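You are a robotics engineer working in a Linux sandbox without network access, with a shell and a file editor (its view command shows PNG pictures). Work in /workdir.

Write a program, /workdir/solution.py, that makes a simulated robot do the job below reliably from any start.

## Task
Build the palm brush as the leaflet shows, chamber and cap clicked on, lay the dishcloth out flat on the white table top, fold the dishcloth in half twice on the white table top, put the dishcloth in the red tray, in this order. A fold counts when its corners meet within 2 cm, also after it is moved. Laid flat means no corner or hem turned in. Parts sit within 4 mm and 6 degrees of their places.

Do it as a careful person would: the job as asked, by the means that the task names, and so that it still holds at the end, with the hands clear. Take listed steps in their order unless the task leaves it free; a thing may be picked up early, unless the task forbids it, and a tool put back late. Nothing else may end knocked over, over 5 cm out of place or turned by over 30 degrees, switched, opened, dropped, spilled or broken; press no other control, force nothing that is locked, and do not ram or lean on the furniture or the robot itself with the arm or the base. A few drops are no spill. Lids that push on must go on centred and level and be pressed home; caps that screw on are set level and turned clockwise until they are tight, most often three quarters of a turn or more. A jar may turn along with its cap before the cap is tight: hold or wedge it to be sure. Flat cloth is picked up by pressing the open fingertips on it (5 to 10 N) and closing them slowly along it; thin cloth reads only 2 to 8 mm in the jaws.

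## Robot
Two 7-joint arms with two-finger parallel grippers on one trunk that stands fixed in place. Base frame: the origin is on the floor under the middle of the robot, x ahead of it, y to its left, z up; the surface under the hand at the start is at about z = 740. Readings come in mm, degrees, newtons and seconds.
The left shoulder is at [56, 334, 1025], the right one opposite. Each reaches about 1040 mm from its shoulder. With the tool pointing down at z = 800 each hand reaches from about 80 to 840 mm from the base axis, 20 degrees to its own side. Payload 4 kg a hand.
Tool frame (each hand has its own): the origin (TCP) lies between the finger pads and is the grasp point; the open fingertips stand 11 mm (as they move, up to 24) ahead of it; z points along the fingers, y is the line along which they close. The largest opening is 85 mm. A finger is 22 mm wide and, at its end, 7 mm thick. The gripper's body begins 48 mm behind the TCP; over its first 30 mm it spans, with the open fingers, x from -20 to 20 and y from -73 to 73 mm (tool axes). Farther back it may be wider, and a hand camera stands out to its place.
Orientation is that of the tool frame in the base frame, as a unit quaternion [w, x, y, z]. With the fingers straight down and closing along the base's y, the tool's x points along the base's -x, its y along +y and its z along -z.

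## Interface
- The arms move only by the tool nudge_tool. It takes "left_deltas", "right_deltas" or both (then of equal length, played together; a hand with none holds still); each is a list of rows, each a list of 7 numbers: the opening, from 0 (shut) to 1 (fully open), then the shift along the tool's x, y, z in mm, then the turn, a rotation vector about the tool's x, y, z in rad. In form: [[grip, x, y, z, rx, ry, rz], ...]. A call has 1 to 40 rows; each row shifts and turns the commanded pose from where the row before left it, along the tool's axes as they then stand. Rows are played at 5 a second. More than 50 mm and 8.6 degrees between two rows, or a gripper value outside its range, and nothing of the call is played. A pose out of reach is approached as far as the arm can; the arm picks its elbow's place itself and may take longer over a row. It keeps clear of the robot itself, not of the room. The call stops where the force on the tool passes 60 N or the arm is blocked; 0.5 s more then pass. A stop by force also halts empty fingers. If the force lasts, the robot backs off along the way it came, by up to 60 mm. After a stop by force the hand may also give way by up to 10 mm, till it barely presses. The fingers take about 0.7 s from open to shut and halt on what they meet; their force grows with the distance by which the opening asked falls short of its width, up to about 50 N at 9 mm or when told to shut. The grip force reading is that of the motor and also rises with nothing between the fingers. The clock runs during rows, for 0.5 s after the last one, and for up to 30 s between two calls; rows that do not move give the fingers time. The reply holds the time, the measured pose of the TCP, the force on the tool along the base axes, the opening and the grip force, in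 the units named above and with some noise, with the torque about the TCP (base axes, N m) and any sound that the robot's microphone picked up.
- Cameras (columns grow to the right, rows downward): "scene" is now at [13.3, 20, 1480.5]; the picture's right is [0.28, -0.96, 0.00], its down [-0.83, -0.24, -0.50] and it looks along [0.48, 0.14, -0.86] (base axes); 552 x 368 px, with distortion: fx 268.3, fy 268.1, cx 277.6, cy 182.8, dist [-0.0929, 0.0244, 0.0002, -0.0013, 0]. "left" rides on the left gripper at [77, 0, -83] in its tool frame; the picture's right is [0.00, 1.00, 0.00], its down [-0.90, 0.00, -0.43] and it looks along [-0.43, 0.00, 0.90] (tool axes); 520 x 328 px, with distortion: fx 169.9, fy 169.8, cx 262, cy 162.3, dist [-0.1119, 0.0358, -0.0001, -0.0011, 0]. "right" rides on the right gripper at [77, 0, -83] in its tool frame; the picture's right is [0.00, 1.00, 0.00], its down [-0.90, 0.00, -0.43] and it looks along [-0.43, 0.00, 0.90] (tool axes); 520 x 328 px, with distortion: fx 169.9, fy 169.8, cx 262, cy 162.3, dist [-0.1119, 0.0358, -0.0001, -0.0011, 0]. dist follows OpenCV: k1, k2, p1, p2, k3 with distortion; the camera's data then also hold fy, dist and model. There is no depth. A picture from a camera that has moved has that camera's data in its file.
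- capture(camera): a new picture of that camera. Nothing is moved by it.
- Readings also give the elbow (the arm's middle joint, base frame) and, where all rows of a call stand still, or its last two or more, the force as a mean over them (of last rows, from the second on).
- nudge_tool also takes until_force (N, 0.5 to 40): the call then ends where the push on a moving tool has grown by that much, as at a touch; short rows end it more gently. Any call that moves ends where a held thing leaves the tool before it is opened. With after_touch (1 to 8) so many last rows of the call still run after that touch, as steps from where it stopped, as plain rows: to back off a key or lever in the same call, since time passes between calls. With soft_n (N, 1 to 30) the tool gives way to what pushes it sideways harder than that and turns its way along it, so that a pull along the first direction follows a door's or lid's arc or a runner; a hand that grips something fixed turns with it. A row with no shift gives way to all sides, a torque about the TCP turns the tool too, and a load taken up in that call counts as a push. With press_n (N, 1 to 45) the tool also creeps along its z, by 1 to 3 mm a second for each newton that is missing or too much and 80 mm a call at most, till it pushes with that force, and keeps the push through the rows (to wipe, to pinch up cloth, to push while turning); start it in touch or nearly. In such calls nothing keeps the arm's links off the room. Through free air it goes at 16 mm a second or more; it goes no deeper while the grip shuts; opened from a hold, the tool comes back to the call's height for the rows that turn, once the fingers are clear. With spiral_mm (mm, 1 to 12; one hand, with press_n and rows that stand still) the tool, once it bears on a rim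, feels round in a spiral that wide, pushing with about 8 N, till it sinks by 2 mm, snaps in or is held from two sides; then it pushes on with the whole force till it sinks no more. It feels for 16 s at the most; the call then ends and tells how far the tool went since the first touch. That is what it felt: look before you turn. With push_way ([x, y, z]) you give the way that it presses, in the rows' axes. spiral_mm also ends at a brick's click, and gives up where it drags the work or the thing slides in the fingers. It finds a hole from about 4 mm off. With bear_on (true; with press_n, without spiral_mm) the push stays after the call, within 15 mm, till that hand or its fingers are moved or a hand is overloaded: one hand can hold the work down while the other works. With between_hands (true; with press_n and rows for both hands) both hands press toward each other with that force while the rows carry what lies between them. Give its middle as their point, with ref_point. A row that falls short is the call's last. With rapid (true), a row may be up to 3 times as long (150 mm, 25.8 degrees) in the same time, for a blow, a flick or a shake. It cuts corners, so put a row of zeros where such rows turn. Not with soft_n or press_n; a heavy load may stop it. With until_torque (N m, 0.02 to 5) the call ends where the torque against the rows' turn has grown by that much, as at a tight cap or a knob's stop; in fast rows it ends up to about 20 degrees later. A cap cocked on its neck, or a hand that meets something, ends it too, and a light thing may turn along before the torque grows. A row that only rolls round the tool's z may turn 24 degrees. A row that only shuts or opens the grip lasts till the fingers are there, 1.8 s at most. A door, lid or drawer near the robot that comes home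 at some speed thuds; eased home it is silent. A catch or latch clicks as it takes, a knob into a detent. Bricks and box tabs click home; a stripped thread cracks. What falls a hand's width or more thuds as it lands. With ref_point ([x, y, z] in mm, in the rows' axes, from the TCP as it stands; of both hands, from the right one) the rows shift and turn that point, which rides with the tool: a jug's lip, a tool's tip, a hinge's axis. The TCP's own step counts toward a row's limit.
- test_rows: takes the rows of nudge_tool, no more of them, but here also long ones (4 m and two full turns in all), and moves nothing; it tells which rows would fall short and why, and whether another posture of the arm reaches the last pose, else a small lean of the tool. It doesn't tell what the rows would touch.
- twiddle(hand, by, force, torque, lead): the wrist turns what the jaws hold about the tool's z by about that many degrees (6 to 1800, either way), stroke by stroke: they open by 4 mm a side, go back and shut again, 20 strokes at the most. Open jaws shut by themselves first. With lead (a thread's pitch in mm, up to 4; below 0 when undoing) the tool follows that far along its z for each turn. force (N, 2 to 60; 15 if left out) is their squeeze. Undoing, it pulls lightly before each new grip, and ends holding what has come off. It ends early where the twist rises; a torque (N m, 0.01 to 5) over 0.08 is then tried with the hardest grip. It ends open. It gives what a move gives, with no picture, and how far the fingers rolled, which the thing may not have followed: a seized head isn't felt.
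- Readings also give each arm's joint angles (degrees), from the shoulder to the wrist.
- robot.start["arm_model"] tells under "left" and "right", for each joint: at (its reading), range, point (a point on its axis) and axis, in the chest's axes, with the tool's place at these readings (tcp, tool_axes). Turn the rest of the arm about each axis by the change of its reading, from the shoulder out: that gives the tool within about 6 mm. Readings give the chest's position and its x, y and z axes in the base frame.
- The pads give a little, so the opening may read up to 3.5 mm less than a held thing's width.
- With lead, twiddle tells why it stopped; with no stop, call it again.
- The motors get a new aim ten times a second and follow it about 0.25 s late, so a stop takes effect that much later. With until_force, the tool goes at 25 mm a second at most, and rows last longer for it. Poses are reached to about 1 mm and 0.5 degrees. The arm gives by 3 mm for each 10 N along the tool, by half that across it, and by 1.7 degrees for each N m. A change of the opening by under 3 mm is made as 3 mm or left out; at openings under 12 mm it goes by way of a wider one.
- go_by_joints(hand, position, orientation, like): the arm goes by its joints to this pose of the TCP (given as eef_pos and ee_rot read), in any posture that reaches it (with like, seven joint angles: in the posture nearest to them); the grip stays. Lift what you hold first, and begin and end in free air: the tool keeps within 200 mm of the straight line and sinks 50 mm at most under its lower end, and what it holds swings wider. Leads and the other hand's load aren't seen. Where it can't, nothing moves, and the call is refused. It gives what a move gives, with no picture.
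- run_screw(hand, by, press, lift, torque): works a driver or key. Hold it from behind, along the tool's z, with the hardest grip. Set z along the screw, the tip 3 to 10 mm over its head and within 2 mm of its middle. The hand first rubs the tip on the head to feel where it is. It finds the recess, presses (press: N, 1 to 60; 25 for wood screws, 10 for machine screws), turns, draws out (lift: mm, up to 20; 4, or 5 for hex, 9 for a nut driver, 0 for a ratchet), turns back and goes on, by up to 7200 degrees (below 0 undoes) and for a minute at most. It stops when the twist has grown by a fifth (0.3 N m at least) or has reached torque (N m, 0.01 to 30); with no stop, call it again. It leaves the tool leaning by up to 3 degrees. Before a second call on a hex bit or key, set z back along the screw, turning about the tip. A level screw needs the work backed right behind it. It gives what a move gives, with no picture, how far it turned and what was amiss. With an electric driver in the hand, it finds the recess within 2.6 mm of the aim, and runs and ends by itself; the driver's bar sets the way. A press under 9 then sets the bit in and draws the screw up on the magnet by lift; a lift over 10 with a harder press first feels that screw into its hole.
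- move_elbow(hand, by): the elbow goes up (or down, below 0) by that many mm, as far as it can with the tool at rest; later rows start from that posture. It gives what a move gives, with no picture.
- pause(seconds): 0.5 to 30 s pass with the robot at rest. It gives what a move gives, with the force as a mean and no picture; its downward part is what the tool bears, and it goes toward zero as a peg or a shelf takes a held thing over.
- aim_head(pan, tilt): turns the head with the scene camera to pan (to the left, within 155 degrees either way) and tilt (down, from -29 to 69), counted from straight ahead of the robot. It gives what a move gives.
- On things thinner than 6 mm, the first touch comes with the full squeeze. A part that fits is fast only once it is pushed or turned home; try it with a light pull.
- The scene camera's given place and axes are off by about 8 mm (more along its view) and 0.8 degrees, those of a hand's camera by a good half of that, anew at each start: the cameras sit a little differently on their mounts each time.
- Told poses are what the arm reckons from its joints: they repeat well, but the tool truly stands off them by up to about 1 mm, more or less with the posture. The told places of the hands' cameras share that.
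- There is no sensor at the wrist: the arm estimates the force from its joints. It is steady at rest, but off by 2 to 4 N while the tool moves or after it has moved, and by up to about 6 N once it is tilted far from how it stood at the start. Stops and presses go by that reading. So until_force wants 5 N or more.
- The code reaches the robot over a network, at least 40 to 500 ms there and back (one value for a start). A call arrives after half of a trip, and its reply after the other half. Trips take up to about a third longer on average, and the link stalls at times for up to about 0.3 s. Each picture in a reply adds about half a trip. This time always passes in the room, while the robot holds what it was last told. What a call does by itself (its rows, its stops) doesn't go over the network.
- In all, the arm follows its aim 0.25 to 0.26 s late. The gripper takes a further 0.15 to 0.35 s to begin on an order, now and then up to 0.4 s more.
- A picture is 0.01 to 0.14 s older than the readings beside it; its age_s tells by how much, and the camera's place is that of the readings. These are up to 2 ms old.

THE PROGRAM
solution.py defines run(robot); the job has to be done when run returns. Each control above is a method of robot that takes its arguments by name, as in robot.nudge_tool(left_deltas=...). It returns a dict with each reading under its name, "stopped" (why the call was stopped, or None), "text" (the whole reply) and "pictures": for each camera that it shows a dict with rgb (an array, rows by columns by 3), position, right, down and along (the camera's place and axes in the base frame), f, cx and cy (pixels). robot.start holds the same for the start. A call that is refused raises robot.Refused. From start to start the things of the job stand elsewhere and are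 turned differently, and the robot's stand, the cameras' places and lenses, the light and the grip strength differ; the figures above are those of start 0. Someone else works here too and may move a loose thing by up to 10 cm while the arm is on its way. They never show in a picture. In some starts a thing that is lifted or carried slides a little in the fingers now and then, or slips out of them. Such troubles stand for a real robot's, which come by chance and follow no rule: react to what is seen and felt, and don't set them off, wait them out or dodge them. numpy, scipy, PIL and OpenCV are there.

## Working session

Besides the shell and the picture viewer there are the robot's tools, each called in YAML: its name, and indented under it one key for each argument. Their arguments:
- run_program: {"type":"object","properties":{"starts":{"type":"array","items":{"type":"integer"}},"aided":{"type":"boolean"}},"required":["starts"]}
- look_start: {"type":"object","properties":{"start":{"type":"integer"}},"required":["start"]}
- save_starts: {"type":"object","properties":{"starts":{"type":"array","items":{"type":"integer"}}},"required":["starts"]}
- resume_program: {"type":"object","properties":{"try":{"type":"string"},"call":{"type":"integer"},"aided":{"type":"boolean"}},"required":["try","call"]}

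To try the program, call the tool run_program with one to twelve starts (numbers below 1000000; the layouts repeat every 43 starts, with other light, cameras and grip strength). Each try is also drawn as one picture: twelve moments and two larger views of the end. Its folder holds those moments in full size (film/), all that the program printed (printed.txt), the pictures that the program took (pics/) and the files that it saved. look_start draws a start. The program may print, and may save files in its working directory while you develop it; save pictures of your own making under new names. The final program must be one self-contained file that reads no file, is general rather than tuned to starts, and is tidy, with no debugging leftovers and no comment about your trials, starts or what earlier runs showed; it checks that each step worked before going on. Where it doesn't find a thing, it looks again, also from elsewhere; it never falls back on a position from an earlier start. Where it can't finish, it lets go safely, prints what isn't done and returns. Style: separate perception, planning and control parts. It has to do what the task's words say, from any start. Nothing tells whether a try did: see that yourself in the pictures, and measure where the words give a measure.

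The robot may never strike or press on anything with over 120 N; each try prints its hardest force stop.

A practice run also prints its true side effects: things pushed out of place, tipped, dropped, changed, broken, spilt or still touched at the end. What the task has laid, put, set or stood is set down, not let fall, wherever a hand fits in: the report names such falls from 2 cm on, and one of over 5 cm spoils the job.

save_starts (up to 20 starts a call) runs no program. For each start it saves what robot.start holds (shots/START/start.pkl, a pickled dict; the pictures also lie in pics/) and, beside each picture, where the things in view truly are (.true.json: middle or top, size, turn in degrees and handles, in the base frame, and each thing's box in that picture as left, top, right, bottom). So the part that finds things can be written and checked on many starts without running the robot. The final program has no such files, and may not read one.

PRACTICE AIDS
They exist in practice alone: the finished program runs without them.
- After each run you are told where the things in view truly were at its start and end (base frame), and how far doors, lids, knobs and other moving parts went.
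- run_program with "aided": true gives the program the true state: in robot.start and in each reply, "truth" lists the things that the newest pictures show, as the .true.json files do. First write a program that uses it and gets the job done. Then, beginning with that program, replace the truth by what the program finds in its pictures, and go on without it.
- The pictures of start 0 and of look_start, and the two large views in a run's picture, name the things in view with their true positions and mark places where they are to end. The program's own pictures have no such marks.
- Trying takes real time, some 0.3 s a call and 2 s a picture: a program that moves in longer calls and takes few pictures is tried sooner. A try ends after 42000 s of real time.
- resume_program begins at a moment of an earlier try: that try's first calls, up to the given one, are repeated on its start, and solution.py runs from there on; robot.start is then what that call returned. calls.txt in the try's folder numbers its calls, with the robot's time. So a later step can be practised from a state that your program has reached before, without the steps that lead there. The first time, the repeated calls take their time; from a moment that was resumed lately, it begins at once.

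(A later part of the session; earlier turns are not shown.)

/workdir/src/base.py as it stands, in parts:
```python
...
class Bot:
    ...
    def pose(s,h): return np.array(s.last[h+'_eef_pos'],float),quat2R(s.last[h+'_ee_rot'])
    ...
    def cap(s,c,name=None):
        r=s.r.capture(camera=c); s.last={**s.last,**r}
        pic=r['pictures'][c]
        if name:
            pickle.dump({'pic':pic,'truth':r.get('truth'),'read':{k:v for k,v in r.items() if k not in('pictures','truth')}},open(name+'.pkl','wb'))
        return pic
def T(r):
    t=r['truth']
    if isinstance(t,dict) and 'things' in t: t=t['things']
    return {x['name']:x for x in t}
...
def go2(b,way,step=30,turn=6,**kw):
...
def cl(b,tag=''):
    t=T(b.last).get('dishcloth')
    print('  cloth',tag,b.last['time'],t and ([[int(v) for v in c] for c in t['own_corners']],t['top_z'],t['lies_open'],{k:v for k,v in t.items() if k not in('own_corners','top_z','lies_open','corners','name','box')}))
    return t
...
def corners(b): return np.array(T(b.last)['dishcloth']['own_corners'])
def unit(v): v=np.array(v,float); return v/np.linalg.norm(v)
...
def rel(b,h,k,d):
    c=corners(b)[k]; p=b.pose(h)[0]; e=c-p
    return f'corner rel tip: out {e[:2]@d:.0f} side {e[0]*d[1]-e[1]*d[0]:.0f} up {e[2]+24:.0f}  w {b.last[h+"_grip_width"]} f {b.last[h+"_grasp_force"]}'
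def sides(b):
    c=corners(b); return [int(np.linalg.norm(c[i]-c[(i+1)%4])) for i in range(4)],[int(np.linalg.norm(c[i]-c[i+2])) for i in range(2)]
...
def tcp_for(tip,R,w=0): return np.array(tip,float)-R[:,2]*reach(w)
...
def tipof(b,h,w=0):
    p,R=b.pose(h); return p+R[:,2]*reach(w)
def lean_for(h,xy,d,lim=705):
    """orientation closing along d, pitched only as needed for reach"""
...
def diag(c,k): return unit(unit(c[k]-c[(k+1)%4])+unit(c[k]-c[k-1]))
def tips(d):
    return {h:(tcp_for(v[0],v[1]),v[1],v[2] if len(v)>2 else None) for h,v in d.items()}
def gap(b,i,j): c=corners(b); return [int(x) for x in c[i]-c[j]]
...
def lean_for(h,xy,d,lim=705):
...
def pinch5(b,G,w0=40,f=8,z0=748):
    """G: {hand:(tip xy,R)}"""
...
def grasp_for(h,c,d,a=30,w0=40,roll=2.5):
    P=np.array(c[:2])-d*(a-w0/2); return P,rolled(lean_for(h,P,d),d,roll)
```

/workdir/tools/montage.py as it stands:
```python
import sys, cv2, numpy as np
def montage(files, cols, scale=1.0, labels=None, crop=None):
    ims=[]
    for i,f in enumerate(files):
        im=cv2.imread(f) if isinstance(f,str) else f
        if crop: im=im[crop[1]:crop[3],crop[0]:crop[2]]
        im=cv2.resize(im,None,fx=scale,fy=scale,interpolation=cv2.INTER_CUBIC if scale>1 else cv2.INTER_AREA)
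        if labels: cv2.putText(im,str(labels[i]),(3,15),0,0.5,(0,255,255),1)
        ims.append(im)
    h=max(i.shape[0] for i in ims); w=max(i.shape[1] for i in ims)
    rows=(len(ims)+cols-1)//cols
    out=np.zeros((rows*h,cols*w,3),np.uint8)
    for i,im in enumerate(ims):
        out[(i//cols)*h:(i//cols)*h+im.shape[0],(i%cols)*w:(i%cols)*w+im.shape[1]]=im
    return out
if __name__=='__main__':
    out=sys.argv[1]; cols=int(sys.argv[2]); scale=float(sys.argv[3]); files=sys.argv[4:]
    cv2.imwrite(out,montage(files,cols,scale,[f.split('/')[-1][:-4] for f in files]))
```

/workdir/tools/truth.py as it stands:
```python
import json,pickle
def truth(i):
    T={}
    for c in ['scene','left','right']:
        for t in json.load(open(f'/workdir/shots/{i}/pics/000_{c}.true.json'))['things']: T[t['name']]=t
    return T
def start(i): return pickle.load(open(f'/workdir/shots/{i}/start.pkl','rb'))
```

View /workdir/v/a.png

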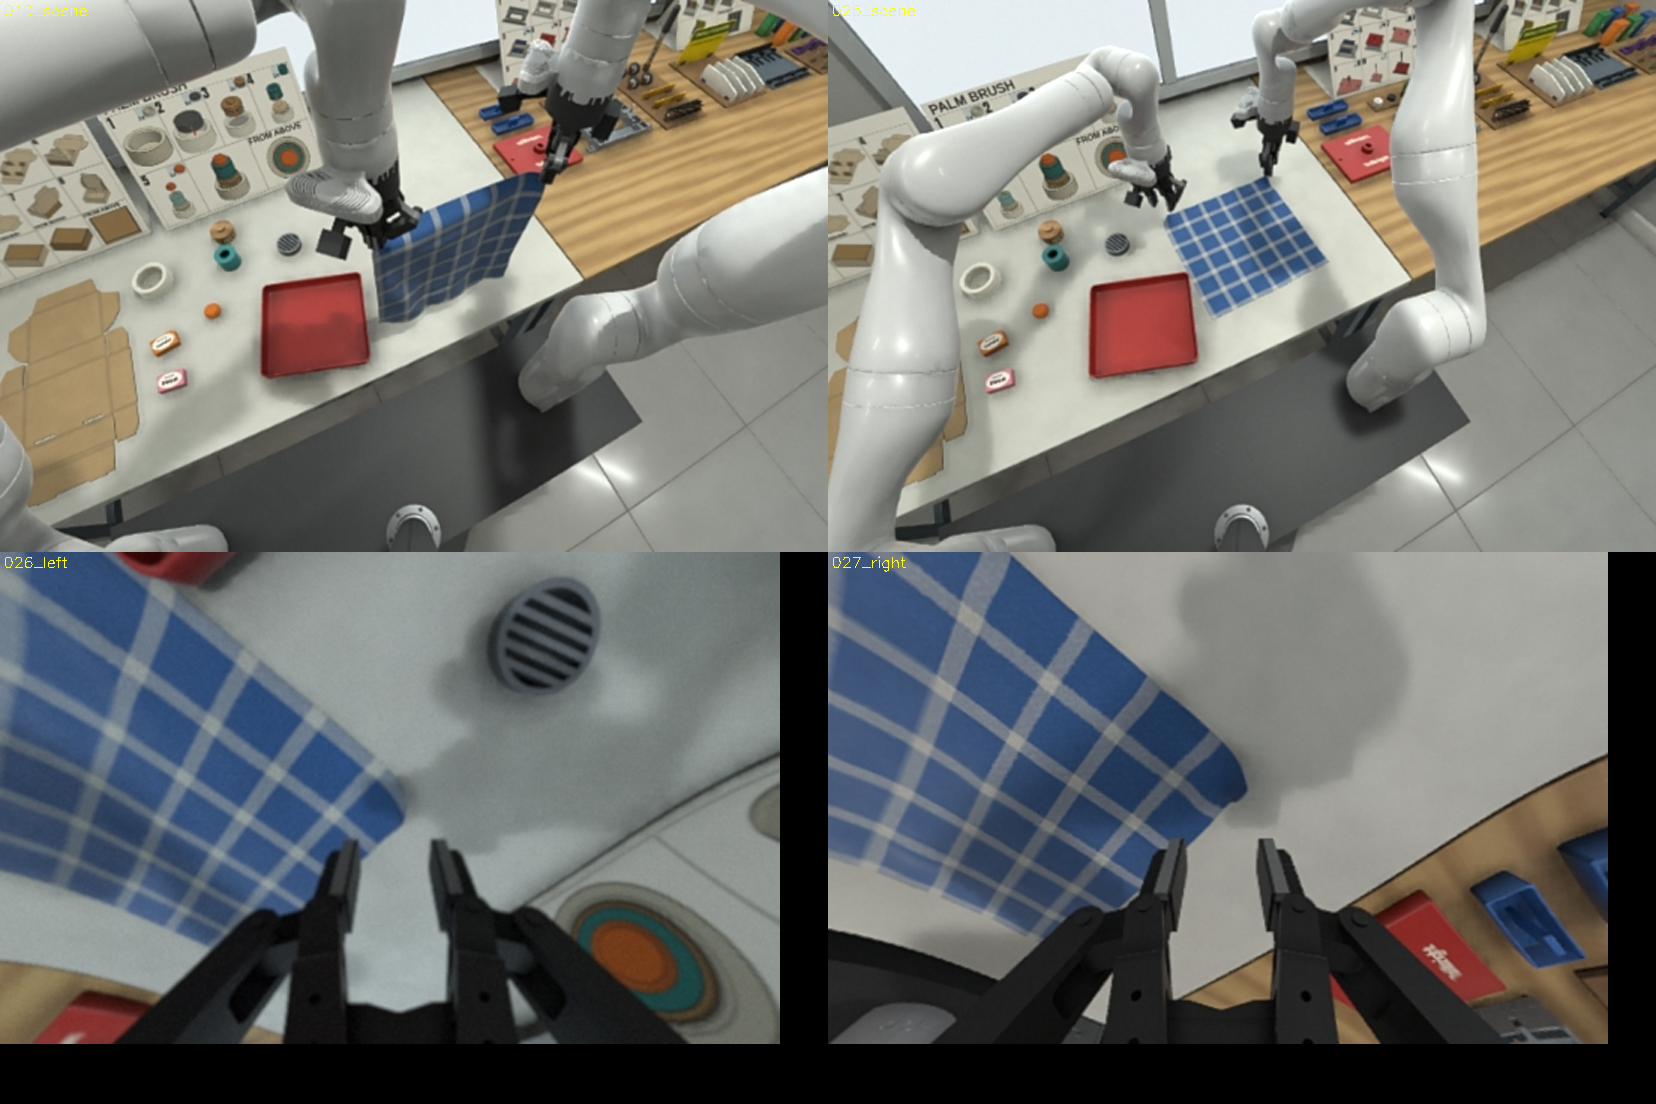

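```bash
cd /workdir && tail -4 runs/018_start40/calls.txt | cut -c1-150 && cat >> src/base.py <<'EOF'
def rot(axis,deg): return Rot.from_rotvec(np.radians(deg)*unit(axis)).as_matrix()
def U3(v): return np.array([v[0],v[1],0.])
EOF
cat > src/exp15.py <<'EOF'
TH=50
def run(robot):
    b=Bot(robot); b.cap('scene')
    K={'right':2,'left':3}; TO={'right':1,'left':0}
    c=corners(b)[:,:2]
    D={h:diag(c,K[h]) for h in K}
    G={h:grasp_for(h,c[K[h]],D[h],a=28) for h in K}
    go2(b,tips({h:([*G[h][0],790],G[h][1],40/85) for h in K}))
    s=pinch5(b,G)
    for h in K: print(h,s[h],rel(b,h,K[h],D[h]))
    print(sides(b))
    c=corners(b)[:,:2]
    P0={h:tipof(b,h)[:2] for h in K}
    u=unit(c[0]+c[1]-c[2]-c[3]); v=unit(c[0]-c[1]); sg={'left':1,'right':-1}
    P1={h:c[TO[h]]-u*10-v*sg[h]*np.array(12.) for h in K}
    axis=np.array([-u[1],u[0],0])
    way=[]
    for t,z in ((0.04,20),(0.2,70),(0.4,105),(0.6,105),(0.8,70),(0.95,32),(1,16)):
        way.append(tips({h:([*(P0[h]+(P1[h]-P0[h])*t),741+z],rot(axis,TH*t)@G[h][1]) for h in K}))
    go2(b,way[:4],step=15); cl(b); b.cap('scene')
    go2(b,way[4:],step=15); cl(b); b.cap('scene')
    print([tipof(b,h).round() for h in K])
    go2(b,{h:(None,None,25/85) for h in K}); cl(b)
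    go2(b,{h:(b.pose(h)[0]-b.pose(h)[1][:,2]*30+[0,0,10],None,None) for h in K}); cl(b)
    go2(b,{h:(b.pose(h)[0]+[0,0,40],G[h][1],None) for h in K}); cl(b); print(gap(b,2,1),gap(b,3,0))
    b.cap('scene'); b.cap('left'); b.cap('right')
EOF
cat src/base.py src/exp15.py > solution.py
```

```text
19 37.9 s nudge_tool
20 38.1 s capture
21 38.5 s capture
22 38.9 s capture
```

resume_program:
  try: "018_start40"
  call: 24
  aided: true

```text
refused: call: 1 to 22 in that try
```

resume_program:
  try: "018_start40"
  call: 19
  aided: true

```text
start 40: the program ran to its end; ended at 60 s after 16 calls; force stops 0; side effects: none; picture: runs/019_start40/film.png
truly, at the start (base frame, mm): drip dish middle [612.0, 316.0, 756.0], turned -161.0 degrees; drain grid middle [578.0, 12.0, 748.0], turned -63.0 degrees; bristle head middle [674.0, 144.0, 758.0], turned -109.0 degrees; soap chamber middle [594.0, 148.0, 759.0], turned -110.0 degrees; push cap middle [485.0, 209.0, 750.0], turned -12.0 degrees; dishcloth middle [545.0, -224.0, 758.0], its own corners [[465.0, -197.0, 742.0], [527.0, -297.0, 741.0], [671.0, -293.0, 744.0], [565.0, -74.0, 741.0]], 40% lying open; white table top top [610.0, 150.0, 740.0], turned 90.0 degrees; set tray top [363.0, 21.0, 744.0], turned -106.0 degrees; sandal soap middle [455.0, 315.0, 749.0], turned -81.0 degrees; rose soap middle [370.0, 315.0, 749.0], turned -95.0 degrees; sampler box right back ear middle [511.0, 414.0, 741.0], turned to 0.0 degrees (shut 90.0, open 0.0); sampler box right side middle [422.0, 414.0, 741.0], turned to -0.0 degrees (shut 90.0, open 0.0); sampler box right lid wing middle [598.0, 425.0, 741.0], turned to 0.0 degrees (shut 90.0, open 0.0); sampler box right front ear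 middle [332.0, 414.0, 741.0], turned to -0.0 degrees (shut 90.0, open 0.0); red tray middle [363.0, 21.0, 754.0], turned -106.0 degrees; sampler box back wall middle [512.0, 520.0, 741.0], turned to -0.0 degrees (shut 90.0, open 0.0)
truly, at the end (base frame, mm): drip dish middle [612.0, 316.0, 756.0], turned -161.0 degrees; drain grid middle [578.0, 12.0, 748.0], turned -63.0 degrees; bristle head middle [674.0, 144.0, 758.0], turned -109.0 degrees; soap chamber middle [594.0, 148.0, 759.0], turned -110.0 degrees; push cap middle [485.0, 209.0, 750.0], turned -12.0 degrees; dishcloth middle [424.0, -252.0, 743.0], its own corners [[313.0, -116.0, 741.0], [351.0, -407.0, 741.0], [489.0, -391.0, 755.0], [460.0, -112.0, 757.0]], 51% lying open; white table top top [610.0, 150.0, 740.0], turned 90.0 degrees; set tray top [363.0, 21.0, 744.0], turned -106.0 degrees; red tray middle [363.0, 21.0, 754.0], turned -106.0 degrees; sweeper cover middle [580.0, -680.0, 757.0], turned -90.0 degrees; dust pan middle [705.0, -680.0, 756.0], turned -90.0 degrees
truly, parts that move: sampler box right back ear turns from 90 (shut) to 0 (open) degrees: 0 at the start, 0 to 0 on the way, 0 at the end; sampler box right side turns from 90 (shut) to 0 (open) degrees: -0 at the start, -0 to -0 on the way, -0 at the end; sampler box right lid wing turns from 90 (shut) to 0 (open) degrees: 0 at the start, 0 to 0 on the way, 0 at the end; sampler box right front ear turns from 90 (shut) to 0 (open) degrees: -0 at the start, -0 to -0 on the way, -0 at the end; sampler box back wall turns from 90 (shut) to 0 (open) degrees: -0 at the start, -0 to -0 on the way, -0 at the end
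right tip741.4 F6.9 w6.8 t4.3 corner rel tip: out -1 side 5 up 13  w 1.5 f 37.8
left tip740.8 F8.2 w7.1 t4.3 corner rel tip: out -1 side -0 up 6  w 2.0 f 35.7
([293, 260, 265, 270], [386, 383])
  cloth  51.7 ([[314, -117, 741], [350, -408, 741], [444, -394, 856], [436, -124, 849]], 862.0, 0.51, {'centre': [426.0, -254.0, 771.0]})
  ! 53.4 ['right hand out of reach, approached as far as the arm can: row 2 (row 2: joint 4 at its end (1 is at the shoulder); short by 5.0 mm and 1.0 degrees)']
  cloth  53.4 ([[314, -117, 741], [350, -408, 741], [427, -395, 844], [415, -125, 836]], 851.0, 0.51, {'centre': [419.0, -254.0, 766.0]})
[array([ 437., -391.,  834.]), array([ 418., -126.,  832.])]
  cloth  55.9 ([[313, -116, 741], [351, -407, 741], [489, -391, 755], [460, -112, 757]], 770.0, 0.51, {'centre': [424.0, -252.0, 743.0]})
  cloth  57.0 ([[313, -116, 741], [351, -407, 741], [489, -391, 755], [460, -112, 757]], 770.0, 0.51, {'centre': [424.0, -252.0, 743.0]})
  cloth  59.1 ([[313, -116, 741], [351, -407, 741], [489, -391, 755], [460, -112, 757]], 770.0, 0.51, {'centre': [424.0, -252.0, 743.0]})
[138, 16, 14] [147, 4, 16]
```

```bash
cd /workdir && python - <<'EOF'
import sys; sys.path.insert(0,'tools')
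from truth import *
s=start(0)
m=s['arm_model']
for h in ('right','left'):
    print(h,{k:v for k,v in m[h].items() if k!='joints'} if isinstance(m[h],dict) else '')
    for j in m[h]['joints']: print(j)
EOF
```

```text
right {'at': [12.29, 24.1, -29.0, 81.68, 11.69, 77.23, 138.24], 'range': [[-175.0, 175.0], [-126.0, 126.0], [-175.0, 175.0], [2.0, 145.0], [-175.0, 175.0], [-117.0, 117.0], [-175.0, 175.0]], 'point': [[60.0, -330.0, -128.4], [61.1, -335.3, 0.0], [146.5, -323.2, 192.0], [226.5, -300.1, 385.3], [374.2, -159.9, 340.5], [451.1, -91.0, 317.0], [450.9, -90.8, 149.6]], 'axis': [[0.0, 0.0, 1.0], [-0.2128, 0.9771, 0.0], [-0.3991, -0.0869, -0.9128], [-0.6185, 0.7604, 0.198], [-0.7276, -0.6494, 0.2213], [-0.6658, 0.7461, 0.0004], [0.0005, -0.0002, 1.0]], 'slides': [False, False, False, False, False, False, False], 'tcp': [450.9, -90.8, 7.5], 'tool_axes': [[-1.0, 0.0002, 0.0005], [0.0002, 1.0, 0.0002], [-0.0005, 0.0002, -1.0]]}Traceback (most recent call last):
  File "<stdin>", line 7, in <module>
KeyError: 'joints'
```

```bash
cd /workdir
cat > src/exp16.py <<'EOF'
def show(b,tag):
    b.cap('scene') if 0 else None
    c=corners(b); print(tag,b.last['time'],[[int(x) for x in k] for k in c],sides(b),T(b.last)['dishcloth']['top_z'])
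def run(robot):
    b=Bot(robot); b.cap('scene')
    K={'right':2,'left':3}
    b.last=robot.pause(seconds=8); show(b,'wait')
    c=corners(b)[:,:2]
    D={h:diag(c,K[h]) for h in K}
    R={h:lean_for(h,c[K[h]],D[h]) for h in K}
    P={h:c[K[h]]-D[h]*10 for h in K}
    def W(P,z,g): return {h:(tcp_for([*P[h],z],R[h],g),R[h],g/85) for h in K}
    go2(b,W(P,775,0)); go2(b,W(P,746,0),step=6)
    b.last=robot.nudge_tool(**{h+'_deltas':[[0]*7]*15 for h in K},press_n=15); show(b,'pressed')
    go2(b,W(P,790,0)); show(b,'after press'); b.cap('left'); b.cap('right')
    # stroke
    c=corners(b)[:,:2]
    P={h:c[K[h]]-D[h]*32 for h in K}
    go2(b,W(P,760,0)); go2(b,W(P,745,0),step=6)
    rows={}
    for h in K:
        v=R[h].T@U3(D[h])
        rows[h+'_deltas']=[[0]*7]*3+[[(i+1)*8/85,*map(float,v*4),0,0,0] for i in range(6)]
    b.last=robot.nudge_tool(**rows,press_n=5); show(b,'stroked')
    for h in K: b.grip[h]=48/85
    go2(b,{h:(b.pose(h)[0]+[0,0,45],None,None) for h in K}); show(b,'after'); b.cap('left'); b.cap('right')
    b.last=robot.pause(seconds=3); show(b,'wait')
EOF
cat src/base.py src/exp16.py > solution.py
```

```text
(no output)
```

resume_program:
  try: "018_start40"
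  call: 19
  aided: true

```text
start 40: the program ran to its end; ended at 66 s after 15 calls; force stops 0; side effects: none; picture: runs/020_start40/film.png
truly, at the start (base frame, mm): drip dish middle [612.0, 316.0, 756.0], turned -161.0 degrees; drain grid middle [578.0, 12.0, 748.0], turned -63.0 degrees; bristle head middle [674.0, 144.0, 758.0], turned -109.0 degrees; soap chamber middle [594.0, 148.0, 759.0], turned -110.0 degrees; push cap middle [485.0, 209.0, 750.0], turned -12.0 degrees; dishcloth middle [545.0, -224.0, 758.0], its own corners [[465.0, -197.0, 742.0], [527.0, -297.0, 741.0], [671.0, -293.0, 744.0], [565.0, -74.0, 741.0]], 40% lying open; white table top top [610.0, 150.0, 740.0], turned 90.0 degrees; set tray top [363.0, 21.0, 744.0], turned -106.0 degrees; sandal soap middle [455.0, 315.0, 749.0], turned -81.0 degrees; rose soap middle [370.0, 315.0, 749.0], turned -95.0 degrees; sampler box right back ear middle [511.0, 414.0, 741.0], turned to 0.0 degrees (shut 90.0, open 0.0); sampler box right side middle [422.0, 414.0, 741.0], turned to -0.0 degrees (shut 90.0, open 0.0); sampler box right lid wing middle [598.0, 425.0, 741.0], turned to 0.0 degrees (shut 90.0, open 0.0); sampler box right front ear middle [332.0, 414.0, 741.0], turned to -0.0 degrees (shut 90.0, open 0.0); red tray middle [363.0, 21.0, 754.0], turned -106.0 degrees; sampler box back wall middle [512.0, 520.0, 741.0], turned to -0.0 degrees (shut 90.0, open 0.0)
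truly, at the end (base frame, mm): drip dish middle [612.0, 316.0, 756.0], turned -161.0 degrees; drain grid middle [578.0, 12.0, 748.0], turned -63.0 degrees; bristle head middle [674.0, 144.0, 758.0], turned -109.0 degrees; soap chamber middle [594.0, 148.0, 759.0], turned -110.0 degrees; push cap middle [485.0, 209.0, 750.0], turned -12.0 degrees; dishcloth middle [485.0, -250.0, 741.0], its own corners [[331.0, -107.0, 741.0], [345.0, -400.0, 741.0], [639.0, -394.0, 743.0], [628.0, -97.0, 741.0]], 100% lying open; white table top top [610.0, 150.0, 740.0], turned 90.0 degrees; set tray top [363.0, 21.0, 744.0], turned -106.0 degrees; red tray middle [363.0, 21.0, 754.0], turned -106.0 degrees; sweeper cover middle [580.0, -680.0, 757.0], turned -90.0 degrees; brush leaflet middle [852.0, 65.0, 873.0], turned -88.0 degrees; dust pan middle [705.0, -680.0, 756.0], turned -90.0 degrees; dust pan middle [775.0, -680.0, 756.0], turned -90.0 degrees
truly, parts that move: sampler box right back ear turns from 90 (shut) to 0 (open) degrees: 0 at the start, 0 to 0 on the way, 0 at the end; sampler box right side turns from 90 (shut) to 0 (open) degrees: -0 at the start, -0 to -0 on the way, -0 at the end; sampler box right lid wing turns from 90 (shut) to 0 (open) degrees: 0 at the start, 0 to 0 on the way, 0 at the end; sampler box right front ear turns from 90 (shut) to 0 (open) degrees: -0 at the start, -0 to -0 on the way, -0 at the end; sampler box back wall turns from 90 (shut) to 0 (open) degrees: -0 at the start, -0 to -0 on the way, -0 at the end
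wait 47.0 [[312, -110, 741], [331, -405, 741], [612, -387, 759], [601, -112, 741]] ([295, 282, 275, 289], [408, 398]) 759.0
pressed 53.9 [[312, -110, 741], [331, -405, 741], [618, -394, 741], [608, -106, 741]] ([295, 287, 288, 296], [417, 407]) 748.0
after press 55.0 [[312, -110, 741], [331, -405, 741], [618, -393, 748], [606, -105, 741]] ([295, 287, 288, 294], [416, 406]) 748.0
stroked 60.7 [[331, -107, 741], [345, -400, 741], [638, -394, 743], [630, -95, 740]] ([293, 293, 299, 299], [420, 417]) 743.0
after 61.9 [[331, -107, 741], [345, -400, 741], [639, -394, 743], [628, -97, 741]] ([293, 294, 297, 297], [420, 414]) 746.0
wait 66.4 [[331, -107, 741], [345, -400, 741], [639, -394, 743], [628, -97, 741]] ([293, 294, 297, 297], [420, 414]) 746.0
```

```bash
cd /workdir
cat runs/020_start40/calls.txt | tail -8
cat >> src/base.py <<'EOF'
def show(b,tag):
    c=corners(b); t=T(b.last)['dishcloth']; print(tag,b.last['time'],[[int(x) for x in k] for k in c],sides(b)[0],t['top_z'],t['lies_open'])
EOF
cat > src/exp15.py <<'EOF'
TH=0
def run(robot):
    b=Bot(robot); b.cap('scene')
    K={'right':2,'left':3}; TO={'right':1,'left':0}
    c=corners(b)[:,:2]
    D={h:diag(c,K[h]) for h in K}
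    G={h:grasp_for(h,c[K[h]],D[h],a=28) for h in K}
    go2(b,tips({h:([*G[h][0],790],G[h][1],40/85) for h in K}))
    s=pinch5(b,G)
    for h in K: print(h,s[h],rel(b,h,K[h],D[h]))
    show(b,'pinched')
    c=corners(b)[:,:2]
    P0={h:tipof(b,h)[:2] for h in K}
    u=unit(c[0]+c[1]-c[2]-c[3]); v=unit(c[0]-c[1]); sg={'left':1,'right':-1}
    P1={h:c[TO[h]]-u*5-v*sg[h]*np.array(12.) for h in K}
    axis=np.array([-u[1],u[0],0])
    way=[]
    for t,z in ((0.04,20),(0.2,65),(0.4,95),(0.6,95),(0.8,65),(0.95,28),(1,10)):
        way.append(tips({h:([*(P0[h]+(P1[h]-P0[h])*t),741+z],rot(axis,TH*t)@G[h][1]) for h in K}))
    go2(b,way[:4],step=15); show(b,'mid')
    go2(b,way[4:],step=15); show(b,'end'); b.cap('scene'); b.cap('right')
    print([tipof(b,h).round() for h in K])
    go2(b,{h:(None,None,30/85) for h in K}); show(b,'open'); b.cap('right')
    go2(b,{h:(b.pose(h)[0]+[0,0,40],G[h][1],None) for h in K}); show(b,'up'); print(gap(b,2,1),gap(b,3,0))
    b.cap('scene'); b.cap('left'); b.cap('right')
EOF
cat src/base.py src/exp15.py > solution.py
```

```text
27 55.6 s capture
28 56.8 s nudge_tool
29 58.1 s nudge_tool
30 60.7 s nudge_tool
31 61.9 s nudge_tool
32 62.1 s capture
33 62.5 s capture
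34 66.4 s pause
```

resume_program:
  try: "020_start40"
  call: 31
  aided: true

```text
start 40: the program ran to its end; ended at 88 s after 16 calls; force stops 0; side effects: none; picture: runs/021_start40/film.png
truly, at the start (base frame, mm): drip dish middle [612.0, 316.0, 756.0], turned -161.0 degrees; drain grid middle [578.0, 12.0, 748.0], turned -63.0 degrees; bristle head middle [674.0, 144.0, 758.0], turned -109.0 degrees; soap chamber middle [594.0, 148.0, 759.0], turned -110.0 degrees; push cap middle [485.0, 209.0, 750.0], turned -12.0 degrees; dishcloth middle [545.0, -224.0, 758.0], its own corners [[465.0, -197.0, 742.0], [527.0, -297.0, 741.0], [671.0, -293.0, 744.0], [565.0, -74.0, 741.0]], 40% lying open; white table top top [610.0, 150.0, 740.0], turned 90.0 degrees; set tray top [363.0, 21.0, 744.0], turned -106.0 degrees; sandal soap middle [455.0, 315.0, 749.0], turned -81.0 degrees; rose soap middle [370.0, 315.0, 749.0], turned -95.0 degrees; sampler box right back ear middle [511.0, 414.0, 741.0], turned to 0.0 degrees (shut 90.0, open 0.0); sampler box right side middle [422.0, 414.0, 741.0], turned to -0.0 degrees (shut 90.0, open 0.0); sampler box right lid wing middle [598.0, 425.0, 741.0], turned to 0.0 degrees (shut 90.0, open 0.0); sampler box right front ear middle [332.0, 414.0, 741.0], turned to -0.0 degrees (shut 90.0, open 0.0); red tray middle [363.0, 21.0, 754.0], turned -106.0 degrees; sampler box back wall middle [512.0, 520.0, 741.0], turned to -0.0 degrees (shut 90.0, open 0.0)
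truly, at the end (base frame, mm): drip dish middle [612.0, 316.0, 756.0], turned -161.0 degrees; drain grid middle [578.0, 12.0, 748.0], turned -63.0 degrees; bristle head middle [674.0, 144.0, 758.0], turned -109.0 degrees; soap chamber middle [594.0, 148.0, 759.0], turned -110.0 degrees; push cap middle [485.0, 209.0, 750.0], turned -12.0 degrees; dishcloth middle [432.0, -228.0, 746.0], its own corners [[333.0, -98.0, 741.0], [369.0, -394.0, 741.0], [575.0, -264.0, 745.0], [357.0, -113.0, 754.0]], 55% lying open; white table top top [610.0, 150.0, 740.0], turned 90.0 degrees; set tray top [363.0, 21.0, 744.0], turned -106.0 degrees; red tray middle [363.0, 21.0, 754.0], turned -106.0 degrees; sweeper cover middle [580.0, -680.0, 757.0], turned -90.0 degrees; rose soap middle [370.0, 315.0, 749.0], turned -95.0 degrees
truly, parts that move: sampler box right back ear turns from 90 (shut) to 0 (open) degrees: 0 at the start, 0 to 0 on the way, 0 at the end; sampler box right side turns from 90 (shut) to 0 (open) degrees: -0 at the start, -0 to -0 on the way, -0 at the end; sampler box right lid wing turns from 90 (shut) to 0 (open) degrees: 0 at the start, 0 to 0 on the way, 0 at the end; sampler box right front ear turns from 90 (shut) to 0 (open) degrees: -0 at the start, -0 to -0 on the way, -0 at the end; sampler box back wall turns from 90 (shut) to 0 (open) degrees: -0 at the start, -0 to -0 on the way, -0 at the end
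right tip741.7 F5.7 w7.1 t4.5 corner rel tip: out 1 side -2 up -1  w 0.0 f 19.7
left tip741.3 F8.9 w6.0 t4.5 corner rel tip: out -1 side 6 up -0  w 2.0 f 44.8
pinched 76.2 [[342, -108, 741], [363, -400, 741], [636, -388, 741], [626, -107, 741]] [292, 273, 281, 284] 755.0 0.98
mid 80.2 [[336, -107, 741], [371, -401, 741], [627, -294, 745], [462, -114, 833]] [296, 277, 259, 156] 839.0 0.69
end 83.1 [[333, -98, 741], [369, -394, 741], [573, -263, 745], [351, -124, 749]] [298, 242, 261, 32] 774.0 0.54
[array([ 367., -388.,  751.]), array([ 347., -121.,  751.])]
open 85.3 [[333, -98, 741], [369, -394, 741], [575, -264, 745], [357, -113, 754]] [298, 243, 265, 31] 771.0 0.55
up 86.8 [[333, -98, 741], [369, -394, 741], [575, -264, 745], [357, -113, 754]] [298, 243, 265, 31] 771.0 0.55
[206, 130, 4] [24, -15, 13]
```

```bash
cd /workdir && python tools/montage.py v/a.png 3 1.1 $(ls runs/021_start40/pics/*.png | tail -6)
```

```text
(no output)
```

View /workdir/v/a.png

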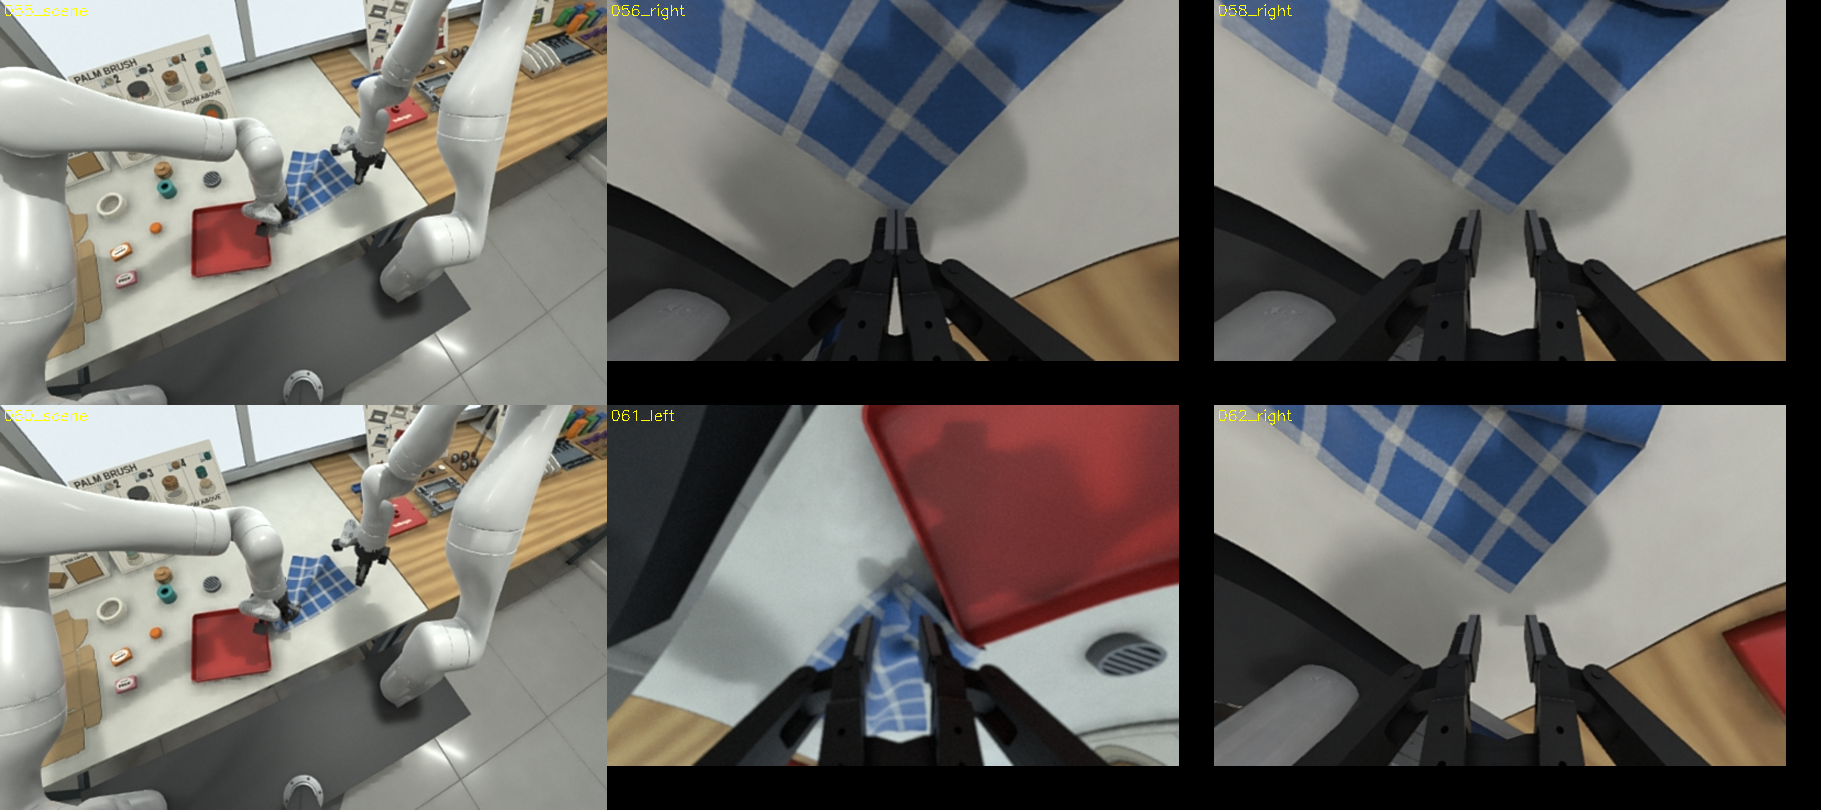

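```bash
cd /workdir && cat > src/exp17.py <<'EOF'
def run(robot):
    b=Bot(robot); b.cap('scene')
    K={'right':2,'left':3}
    c=corners(b)[:,:2]
    D={h:diag(c,K[h]) for h in K}
    G={h:grasp_for(h,c[K[h]],D[h],a=28) for h in K}
    go2(b,tips({h:([*G[h][0],790],G[h][1],40/85) for h in K}))
    w0=40
    go2(b,{h:(tcp_for([*G[h][0],748],G[h][1],w0),G[h][1],w0/85) for h in G})
    for ws in ([40]*4,[33,26],[19],[12],[7]):
        b.last=b.r.nudge_tool(**{h+'_deltas':[[float(w)/85,0,0,0,0,0,0] for w in ws] for h in G},press_n=8)
        for h in K: print(h,tipof(b,h,ws[-1])[2].round(1),b.last[h+'_wrist_force'][2],b.last[h+'_wrist_torque'],rel(b,h,K[h],D[h])); 
        for h in K: b.cap(h)
    b.last=b.r.nudge_tool(**{h+'_deltas':[[7/85,0,0,-4,0,0,0]] for h in G})
    b.last=b.r.nudge_tool(**{h+'_deltas':[[0,0,0,0,0,0,0]] for h in G})
    for h in K: print(h,rel(b,h,K[h],D[h])); b.cap(h)
EOF
cat src/base.py src/exp17.py > solution.py
```

```text
(no output)
```

resume_program:
  try: "020_start40"
  call: 31
  aided: true

```text
start 40: the program ran to its end; ended at 79 s after 22 calls; force stops 0; side effects: dish cloth is still touched; picture: runs/022_start40/film.png
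truly, at the start (base frame, mm): drip dish middle [612.0, 316.0, 756.0], turned -161.0 degrees; drain grid middle [578.0, 12.0, 748.0], turned -63.0 degrees; bristle head middle [674.0, 144.0, 758.0], turned -109.0 degrees; soap chamber middle [594.0, 148.0, 759.0], turned -110.0 degrees; push cap middle [485.0, 209.0, 750.0], turned -12.0 degrees; dishcloth middle [545.0, -224.0, 758.0], its own corners [[465.0, -197.0, 742.0], [527.0, -297.0, 741.0], [671.0, -293.0, 744.0], [565.0, -74.0, 741.0]], 40% lying open; white table top top [610.0, 150.0, 740.0], turned 90.0 degrees; set tray top [363.0, 21.0, 744.0], turned -106.0 degrees; sandal soap middle [455.0, 315.0, 749.0], turned -81.0 degrees; rose soap middle [370.0, 315.0, 749.0], turned -95.0 degrees; sampler box right back ear middle [511.0, 414.0, 741.0], turned to 0.0 degrees (shut 90.0, open 0.0); sampler box right side middle [422.0, 414.0, 741.0], turned to -0.0 degrees (shut 90.0, open 0.0); sampler box right lid wing middle [598.0, 425.0, 741.0], turned to 0.0 degrees (shut 90.0, open 0.0); sampler box right front ear middle [332.0, 414.0, 741.0], turned to -0.0 degrees (shut 90.0, open 0.0); red tray middle [363.0, 21.0, 754.0], turned -106.0 degrees; sampler box back wall middle [512.0, 520.0, 741.0], turned to -0.0 degrees (shut 90.0, open 0.0)
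truly, at the end (base frame, mm): drip dish middle [612.0, 316.0, 756.0], turned -161.0 degrees; drain grid middle [578.0, 12.0, 748.0], turned -63.0 degrees; bristle head middle [674.0, 144.0, 758.0], turned -109.0 degrees; soap chamber middle [594.0, 148.0, 759.0], turned -110.0 degrees; push cap middle [485.0, 209.0, 750.0], turned -12.0 degrees; dishcloth middle [499.0, -249.0, 741.0], its own corners [[343.0, -109.0, 741.0], [361.0, -401.0, 741.0], [634.0, -385.0, 746.0], [626.0, -109.0, 741.0]], 98% lying open; white table top top [610.0, 150.0, 740.0], turned 90.0 degrees; set tray top [363.0, 21.0, 744.0], turned -106.0 degrees; brush leaflet middle [852.0, 65.0, 873.0], turned -88.0 degrees; red tray middle [363.0, 21.0, 754.0], turned -106.0 degrees; sweeper cover middle [580.0, -680.0, 757.0], turned -90.0 degrees; dust pan middle [705.0, -680.0, 756.0], turned -90.0 degrees; dust pan middle [775.0, -680.0, 756.0], turned -90.0 degrees
truly, parts that move: sampler box right back ear turns from 90 (shut) to 0 (open) degrees: 0 at the start, 0 to 0 on the way, 0 at the end; sampler box right side turns from 90 (shut) to 0 (open) degrees: -0 at the start, -0 to -0 on the way, -0 at the end; sampler box right lid wing turns from 90 (shut) to 0 (open) degrees: 0 at the start, 0 to 0 on the way, 0 at the end; sampler box right front ear turns from 90 (shut) to 0 (open) degrees: -0 at the start, -0 to -0 on the way, -0 at the end; sampler box back wall turns from 90 (shut) to 0 (open) degrees: -0 at the start, -0 to -0 on the way, -0 at the end
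right 741.5 1.2 [-0.1, -0.02, 0.13] corner rel tip: out 7 side 0 up 1  w 40.0 f 0.1
left 741.3 3.3 [-0.18, 0.23, 0.0] corner rel tip: out 7 side 1 up 1  w 40.5 f 0.0
right 741.3 9.0 [-0.01, 0.0, 0.01] corner rel tip: out 11 side 1 up 0  w 26.4 f 1.5
left 741.0 6.2 [-0.2, 0.25, -0.16] corner rel tip: out 7 side 8 up 0  w 26.4 f 0.2
right 741.4 9.4 [0.0, -0.02, -0.03] corner rel tip: out 7 side 0 up -0  w 18.9 f 1.8
left 741.2 6.8 [-0.26, 0.2, -0.12] corner rel tip: out 8 side 9 up -0  w 19.6 f 1.3
right 741.7 7.7 [-0.01, -0.14, 0.03] corner rel tip: out 2 side 1 up 3  w 11.2 f 1.7
left 741.3 6.9 [-0.41, 0.33, -0.11] corner rel tip: out 5 side 9 up -0  w 12.1 f 1.7
right 741.9 8.0 [-0.07, -0.14, 0.08] corner rel tip: out 1 side 2 up 2  w 6.8 f 3.0
left 741.3 7.3 [-0.51, 0.45, -0.12] corner rel tip: out 0 side 6 up -0  w 6.8 f 2.2
right corner rel tip: out -1 side -1 up 4  w 1.5 f 37.8
left corner rel tip: out -1 side 6 up -0  w 1.5 f 38.8
```

```bash
cd /workdir && python - <<'EOF'
import sys,glob,cv2
sys.path.insert(0,'tools')
from montage import montage
f=sorted(glob.glob('runs/022_start40/pics/*right.png'))[-6:]+sorted(glob.glob('runs/022_start40/pics/*left.png'))[-6:]
cv2.imwrite('v/a.png',montage(f,6,2.6,[x[-13:-4] for x in f],crop=(212,150,312,240)))
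EOF
```

```text
(no output)
```

View /workdir/v/a.png

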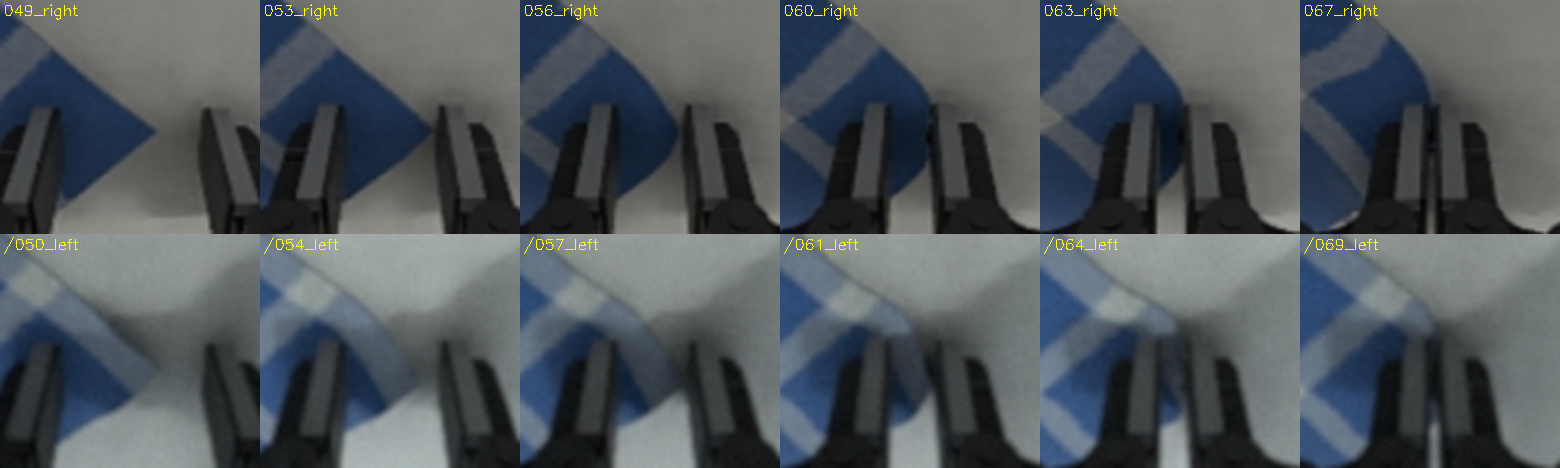

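```bash
cd /workdir && cat > src/exp18.py <<'EOF'
VAR={'A':(28,40,2.5,True),'B':(38,48,2,True),'C':(38,48,2,False),'D':(50,42,0,True)}
def run(robot):
    b=Bot(robot); b.cap('scene')
    for it in range(16):
        K={'right':2,'left':3} if it%2 else {'right':1,'left':0}
        name='BCAD'[(it//2)%4]; a,w0,roll,lift=VAR[name]
        c=corners(b)[:,:2]; s0=sides(b)[0]
        D={h:diag(c,K[h]) for h in K}
        G={h:grasp_for(h,c[K[h]],D[h],a,w0,roll) for h in K}
        go2(b,{h:(b.pose(h)[0]*[1,1,0]+[0,0,850],None,None) for h in K})
        go2(b,tips({h:([*G[h][0],820],G[h][1],w0/85) for h in K}),turn=8,step=45)
        go2(b,{h:(tcp_for([*G[h][0],746],G[h][1],w0),G[h][1],w0/85) for h in G})
        ws=[w0]*4+[w for w in np.arange(w0-7,11,-7)]+([7] if lift else [0,0,0])
        b.last=b.r.nudge_tool(**{h+'_deltas':[[float(w)/85,0,0,0,0,0,0] for w in ws] for h in G},press_n=8)
        if lift:
            b.last=b.r.nudge_tool(**{h+'_deltas':[[7/85,0,0,-2.5,0,0,0]] for h in G})
            b.last=b.r.nudge_tool(**{h+'_deltas':[[0,0,0,0,0,0,0]] for h in G})
        for h in K: b.grip[h]=0
        P={h:tipof(b,h)[:2] for h in K}
        go2(b,tips({h:([*(P[h]-D[h]*8),780],G[h][1]) for h in K}),step=15)
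        out=[]
        for h in K:
            e=corners(b)[K[h]]-tipof(b,h); out.append(f"{h[0]} w{b.last[h+'_grip_width']} f{b.last[h+'_grasp_force']:.0f} ({e[:2]@D[h]:.0f},{e[2]:.0f})")
        go2(b,tips({h:([*(P[h]+D[h]*3),746],G[h][1]) for h in K}),step=15)
        go2(b,{h:(None,None,30/85) for h in K})
        go2(b,tips({h:([*(P[h]+D[h]*3),775],G[h][1]) for h in K})); s1=sides(b)[0]
        c=corners(b)[:,:2]
        go2(b,tips({h:([*(c[K[h]]-D[h]*13),775],G[h][1],0) for h in K}))
        go2(b,tips({h:([*(c[K[h]]-D[h]*13),745],G[h][1],0) for h in K}),step=8)
        b.last=robot.nudge_tool(**{h+'_deltas':[[0]*7]*4 for h in K},press_n=15)
        go2(b,{h:(b.pose(h)[0]+[0,0,40],None,None) for h in K})
        print(name,K['right'],out,s1,sides(b)[0],[int(z) for z in corners(b)[:,2]],T(b.last)['dishcloth']['lies_open'])
    b.cap('scene')
EOF
cat src/base.py src/exp18.py > solution.py
```

```text
(no output)
```

resume_program:
  try: "020_start40"
  call: 31
  aided: true

```text
start 40: the program ran to its end; ended at 463 s after 218 calls; force stops 0; side effects: none; picture: runs/023_start40/film.png
truly, at the start (base frame, mm): drip dish middle [612.0, 316.0, 756.0], turned -161.0 degrees; drain grid middle [578.0, 12.0, 748.0], turned -63.0 degrees; bristle head middle [674.0, 144.0, 758.0], turned -109.0 degrees; soap chamber middle [594.0, 148.0, 759.0], turned -110.0 degrees; push cap middle [485.0, 209.0, 750.0], turned -12.0 degrees; dishcloth middle [545.0, -224.0, 758.0], its own corners [[465.0, -197.0, 742.0], [527.0, -297.0, 741.0], [671.0, -293.0, 744.0], [565.0, -74.0, 741.0]], 40% lying open; white table top top [610.0, 150.0, 740.0], turned 90.0 degrees; set tray top [363.0, 21.0, 744.0], turned -106.0 degrees; sandal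 soap middle [455.0, 315.0, 749.0], turned -81.0 degrees; rose soap middle [370.0, 315.0, 749.0], turned -95.0 degrees; sampler box right back ear middle [511.0, 414.0, 741.0], turned to 0.0 degrees (shut 90.0, open 0.0); sampler box right side middle [422.0, 414.0, 741.0], turned to -0.0 degrees (shut 90.0, open 0.0); sampler box right lid wing middle [598.0, 425.0, 741.0], turned to 0.0 degrees (shut 90.0, open 0.0); sampler box right front ear middle [332.0, 414.0, 741.0], turned to -0.0 degrees (shut 90.0, open 0.0); red tray middle [363.0, 21.0, 754.0], turned -106.0 degrees; sampler box back wall middle [512.0, 520.0, 741.0], turned to -0.0 degrees (shut 90.0, open 0.0)
truly, at the end (base frame, mm): drip dish middle [612.0, 316.0, 756.0], turned -161.0 degrees; drain grid middle [578.0, 12.0, 748.0], turned -63.0 degrees; bristle head middle [674.0, 144.0, 758.0], turned -109.0 degrees; soap chamber middle [594.0, 148.0, 759.0], turned -110.0 degrees; push cap middle [485.0, 209.0, 750.0], turned -12.0 degrees; dishcloth middle [479.0, -257.0, 741.0], its own corners [[320.0, -136.0, 742.0], [363.0, -412.0, 741.0], [637.0, -379.0, 741.0], [598.0, -104.0, 741.0]], 97% lying open; white table top top [610.0, 150.0, 740.0], turned 90.0 degrees; set tray top [363.0, 21.0, 744.0], turned -106.0 degrees; red tray middle [363.0, 21.0, 754.0], turned -106.0 degrees; brush leaflet middle [852.0, 65.0, 873.0], turned -88.0 degrees; sweeper cover middle [580.0, -680.0, 757.0], turned -90.0 degrees; dust pan middle [705.0, -680.0, 756.0], turned -90.0 degrees; dust pan middle [775.0, -680.0, 756.0], turned -90.0 degrees
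truly, parts that move: sampler box right back ear turns from 90 (shut) to 0 (open) degrees: 0 at the start, 0 to 0 on the way, 0 at the end; sampler box right side turns from 90 (shut) to 0 (open) degrees: -0 at the start, -0 to -0 on the way, -0 at the end; sampler box right lid wing turns from 90 (shut) to 0 (open) degrees: 0 at the start, 0 to 0 on the way, 0 at the end; sampler box right front ear turns from 90 (shut) to 0 (open) degrees: -0 at the start, -0 to -0 on the way, -0 at the end; sampler box back wall turns from 90 (shut) to 0 (open) degrees: -0 at the start, -0 to -0 on the way, -0 at the end
B 1 ['r w2.0 f44 (1,4)', 'l w1.5 f29 (1,0)'] [284, 283, 294, 287] [288, 291, 294, 291] [741, 741, 743, 741] 0.99
B 2 ['r w1.5 f42 (1,11)', 'l w2.0 f44 (1,4)'] [288, 285, 282, 284] [288, 286, 288, 290] [741, 741, 744, 741] 0.99
C 1 ['r w2.0 f45 (1,1)', 'l w2.0 f45 (1,0)'] [284, 277, 288, 284] [286, 285, 288, 288] [741, 741, 744, 741] 0.97
C 2 ['r w2.0 f44 (0,4)', 'l w2.4 f7 (1,4)'] [289, 278, 285, 283] [289, 279, 288, 288] [741, 741, 741, 741] 0.99
A 1 ['r w1.5 f43 (2,-1)', 'l w1.5 f42 (1,7)'] [281, 283, 287, 283] [285, 290, 287, 284] [745, 741, 741, 741] 0.98
A 2 ['r w1.5 f32 (1,-1)', 'l w2.0 f40 (1,0)'] [284, 282, 284, 282] [284, 286, 289, 288] [745, 741, 741, 741] 0.98
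D 1 ['r w1.5 f36 (21,-4)', 'l w2.0 f44 (13,-6)'] [270, 281, 291, 271] [276, 282, 290, 273] [741, 741, 741, 741] 0.96
D 2 ['r w2.0 f43 (8,-12)', 'l w1.5 f45 (18,-18)'] [282, 278, 282, 271] [282, 279, 283, 271] [741, 741, 741, 741] 0.97
B 1 ['r w1.5 f42 (2,30)', 'l w1.5 f42 (0,5)'] [286, 287, 280, 275] [287, 287, 280, 275] [741, 741, 741, 741] 0.96
B 2 ['r w1.5 f36 (0,0)', 'l w2.0 f36 (1,2)'] [287, 284, 278, 275] [287, 285, 280, 277] [741, 741, 741, 741] 0.97
C 1 ['r w2.0 f5 (2,30)', 'l w1.5 f45 (-1,0)'] [287, 288, 280, 275] [288, 289, 280, 276] [746, 743, 741, 741] 0.98
C 2 ['r w1.5 f45 (1,10)', 'l w2.0 f45 (-0,1)'] [287, 283, 275, 277] [287, 285, 277, 277] [746, 743, 747, 741] 0.98
A 1 ['r w1.5 f38 (1,-1)', 'l w1.5 f35 (0,12)'] [283, 279, 278, 279] [287, 283, 278, 279] [744, 741, 747, 741] 0.98
A 2 ['r w1.5 f43 (1,13)', 'l w1.5 f43 (0,8)'] [285, 282, 276, 282] [285, 284, 280, 284] [744, 741, 746, 743] 0.98
D 1 ['r w2.4 f42 (7,-10)', 'l w2.0 f40 (3,-3)'] [273, 276, 279, 277] [277, 276, 279, 279] [742, 741, 746, 743] 0.97
D 2 ['r w2.0 f38 (2,-4)', 'l w1.5 f43 (22,-15)'] [279, 245, 271, 279] [279, 275, 277, 279] [742, 741, 741, 741] 0.97
```

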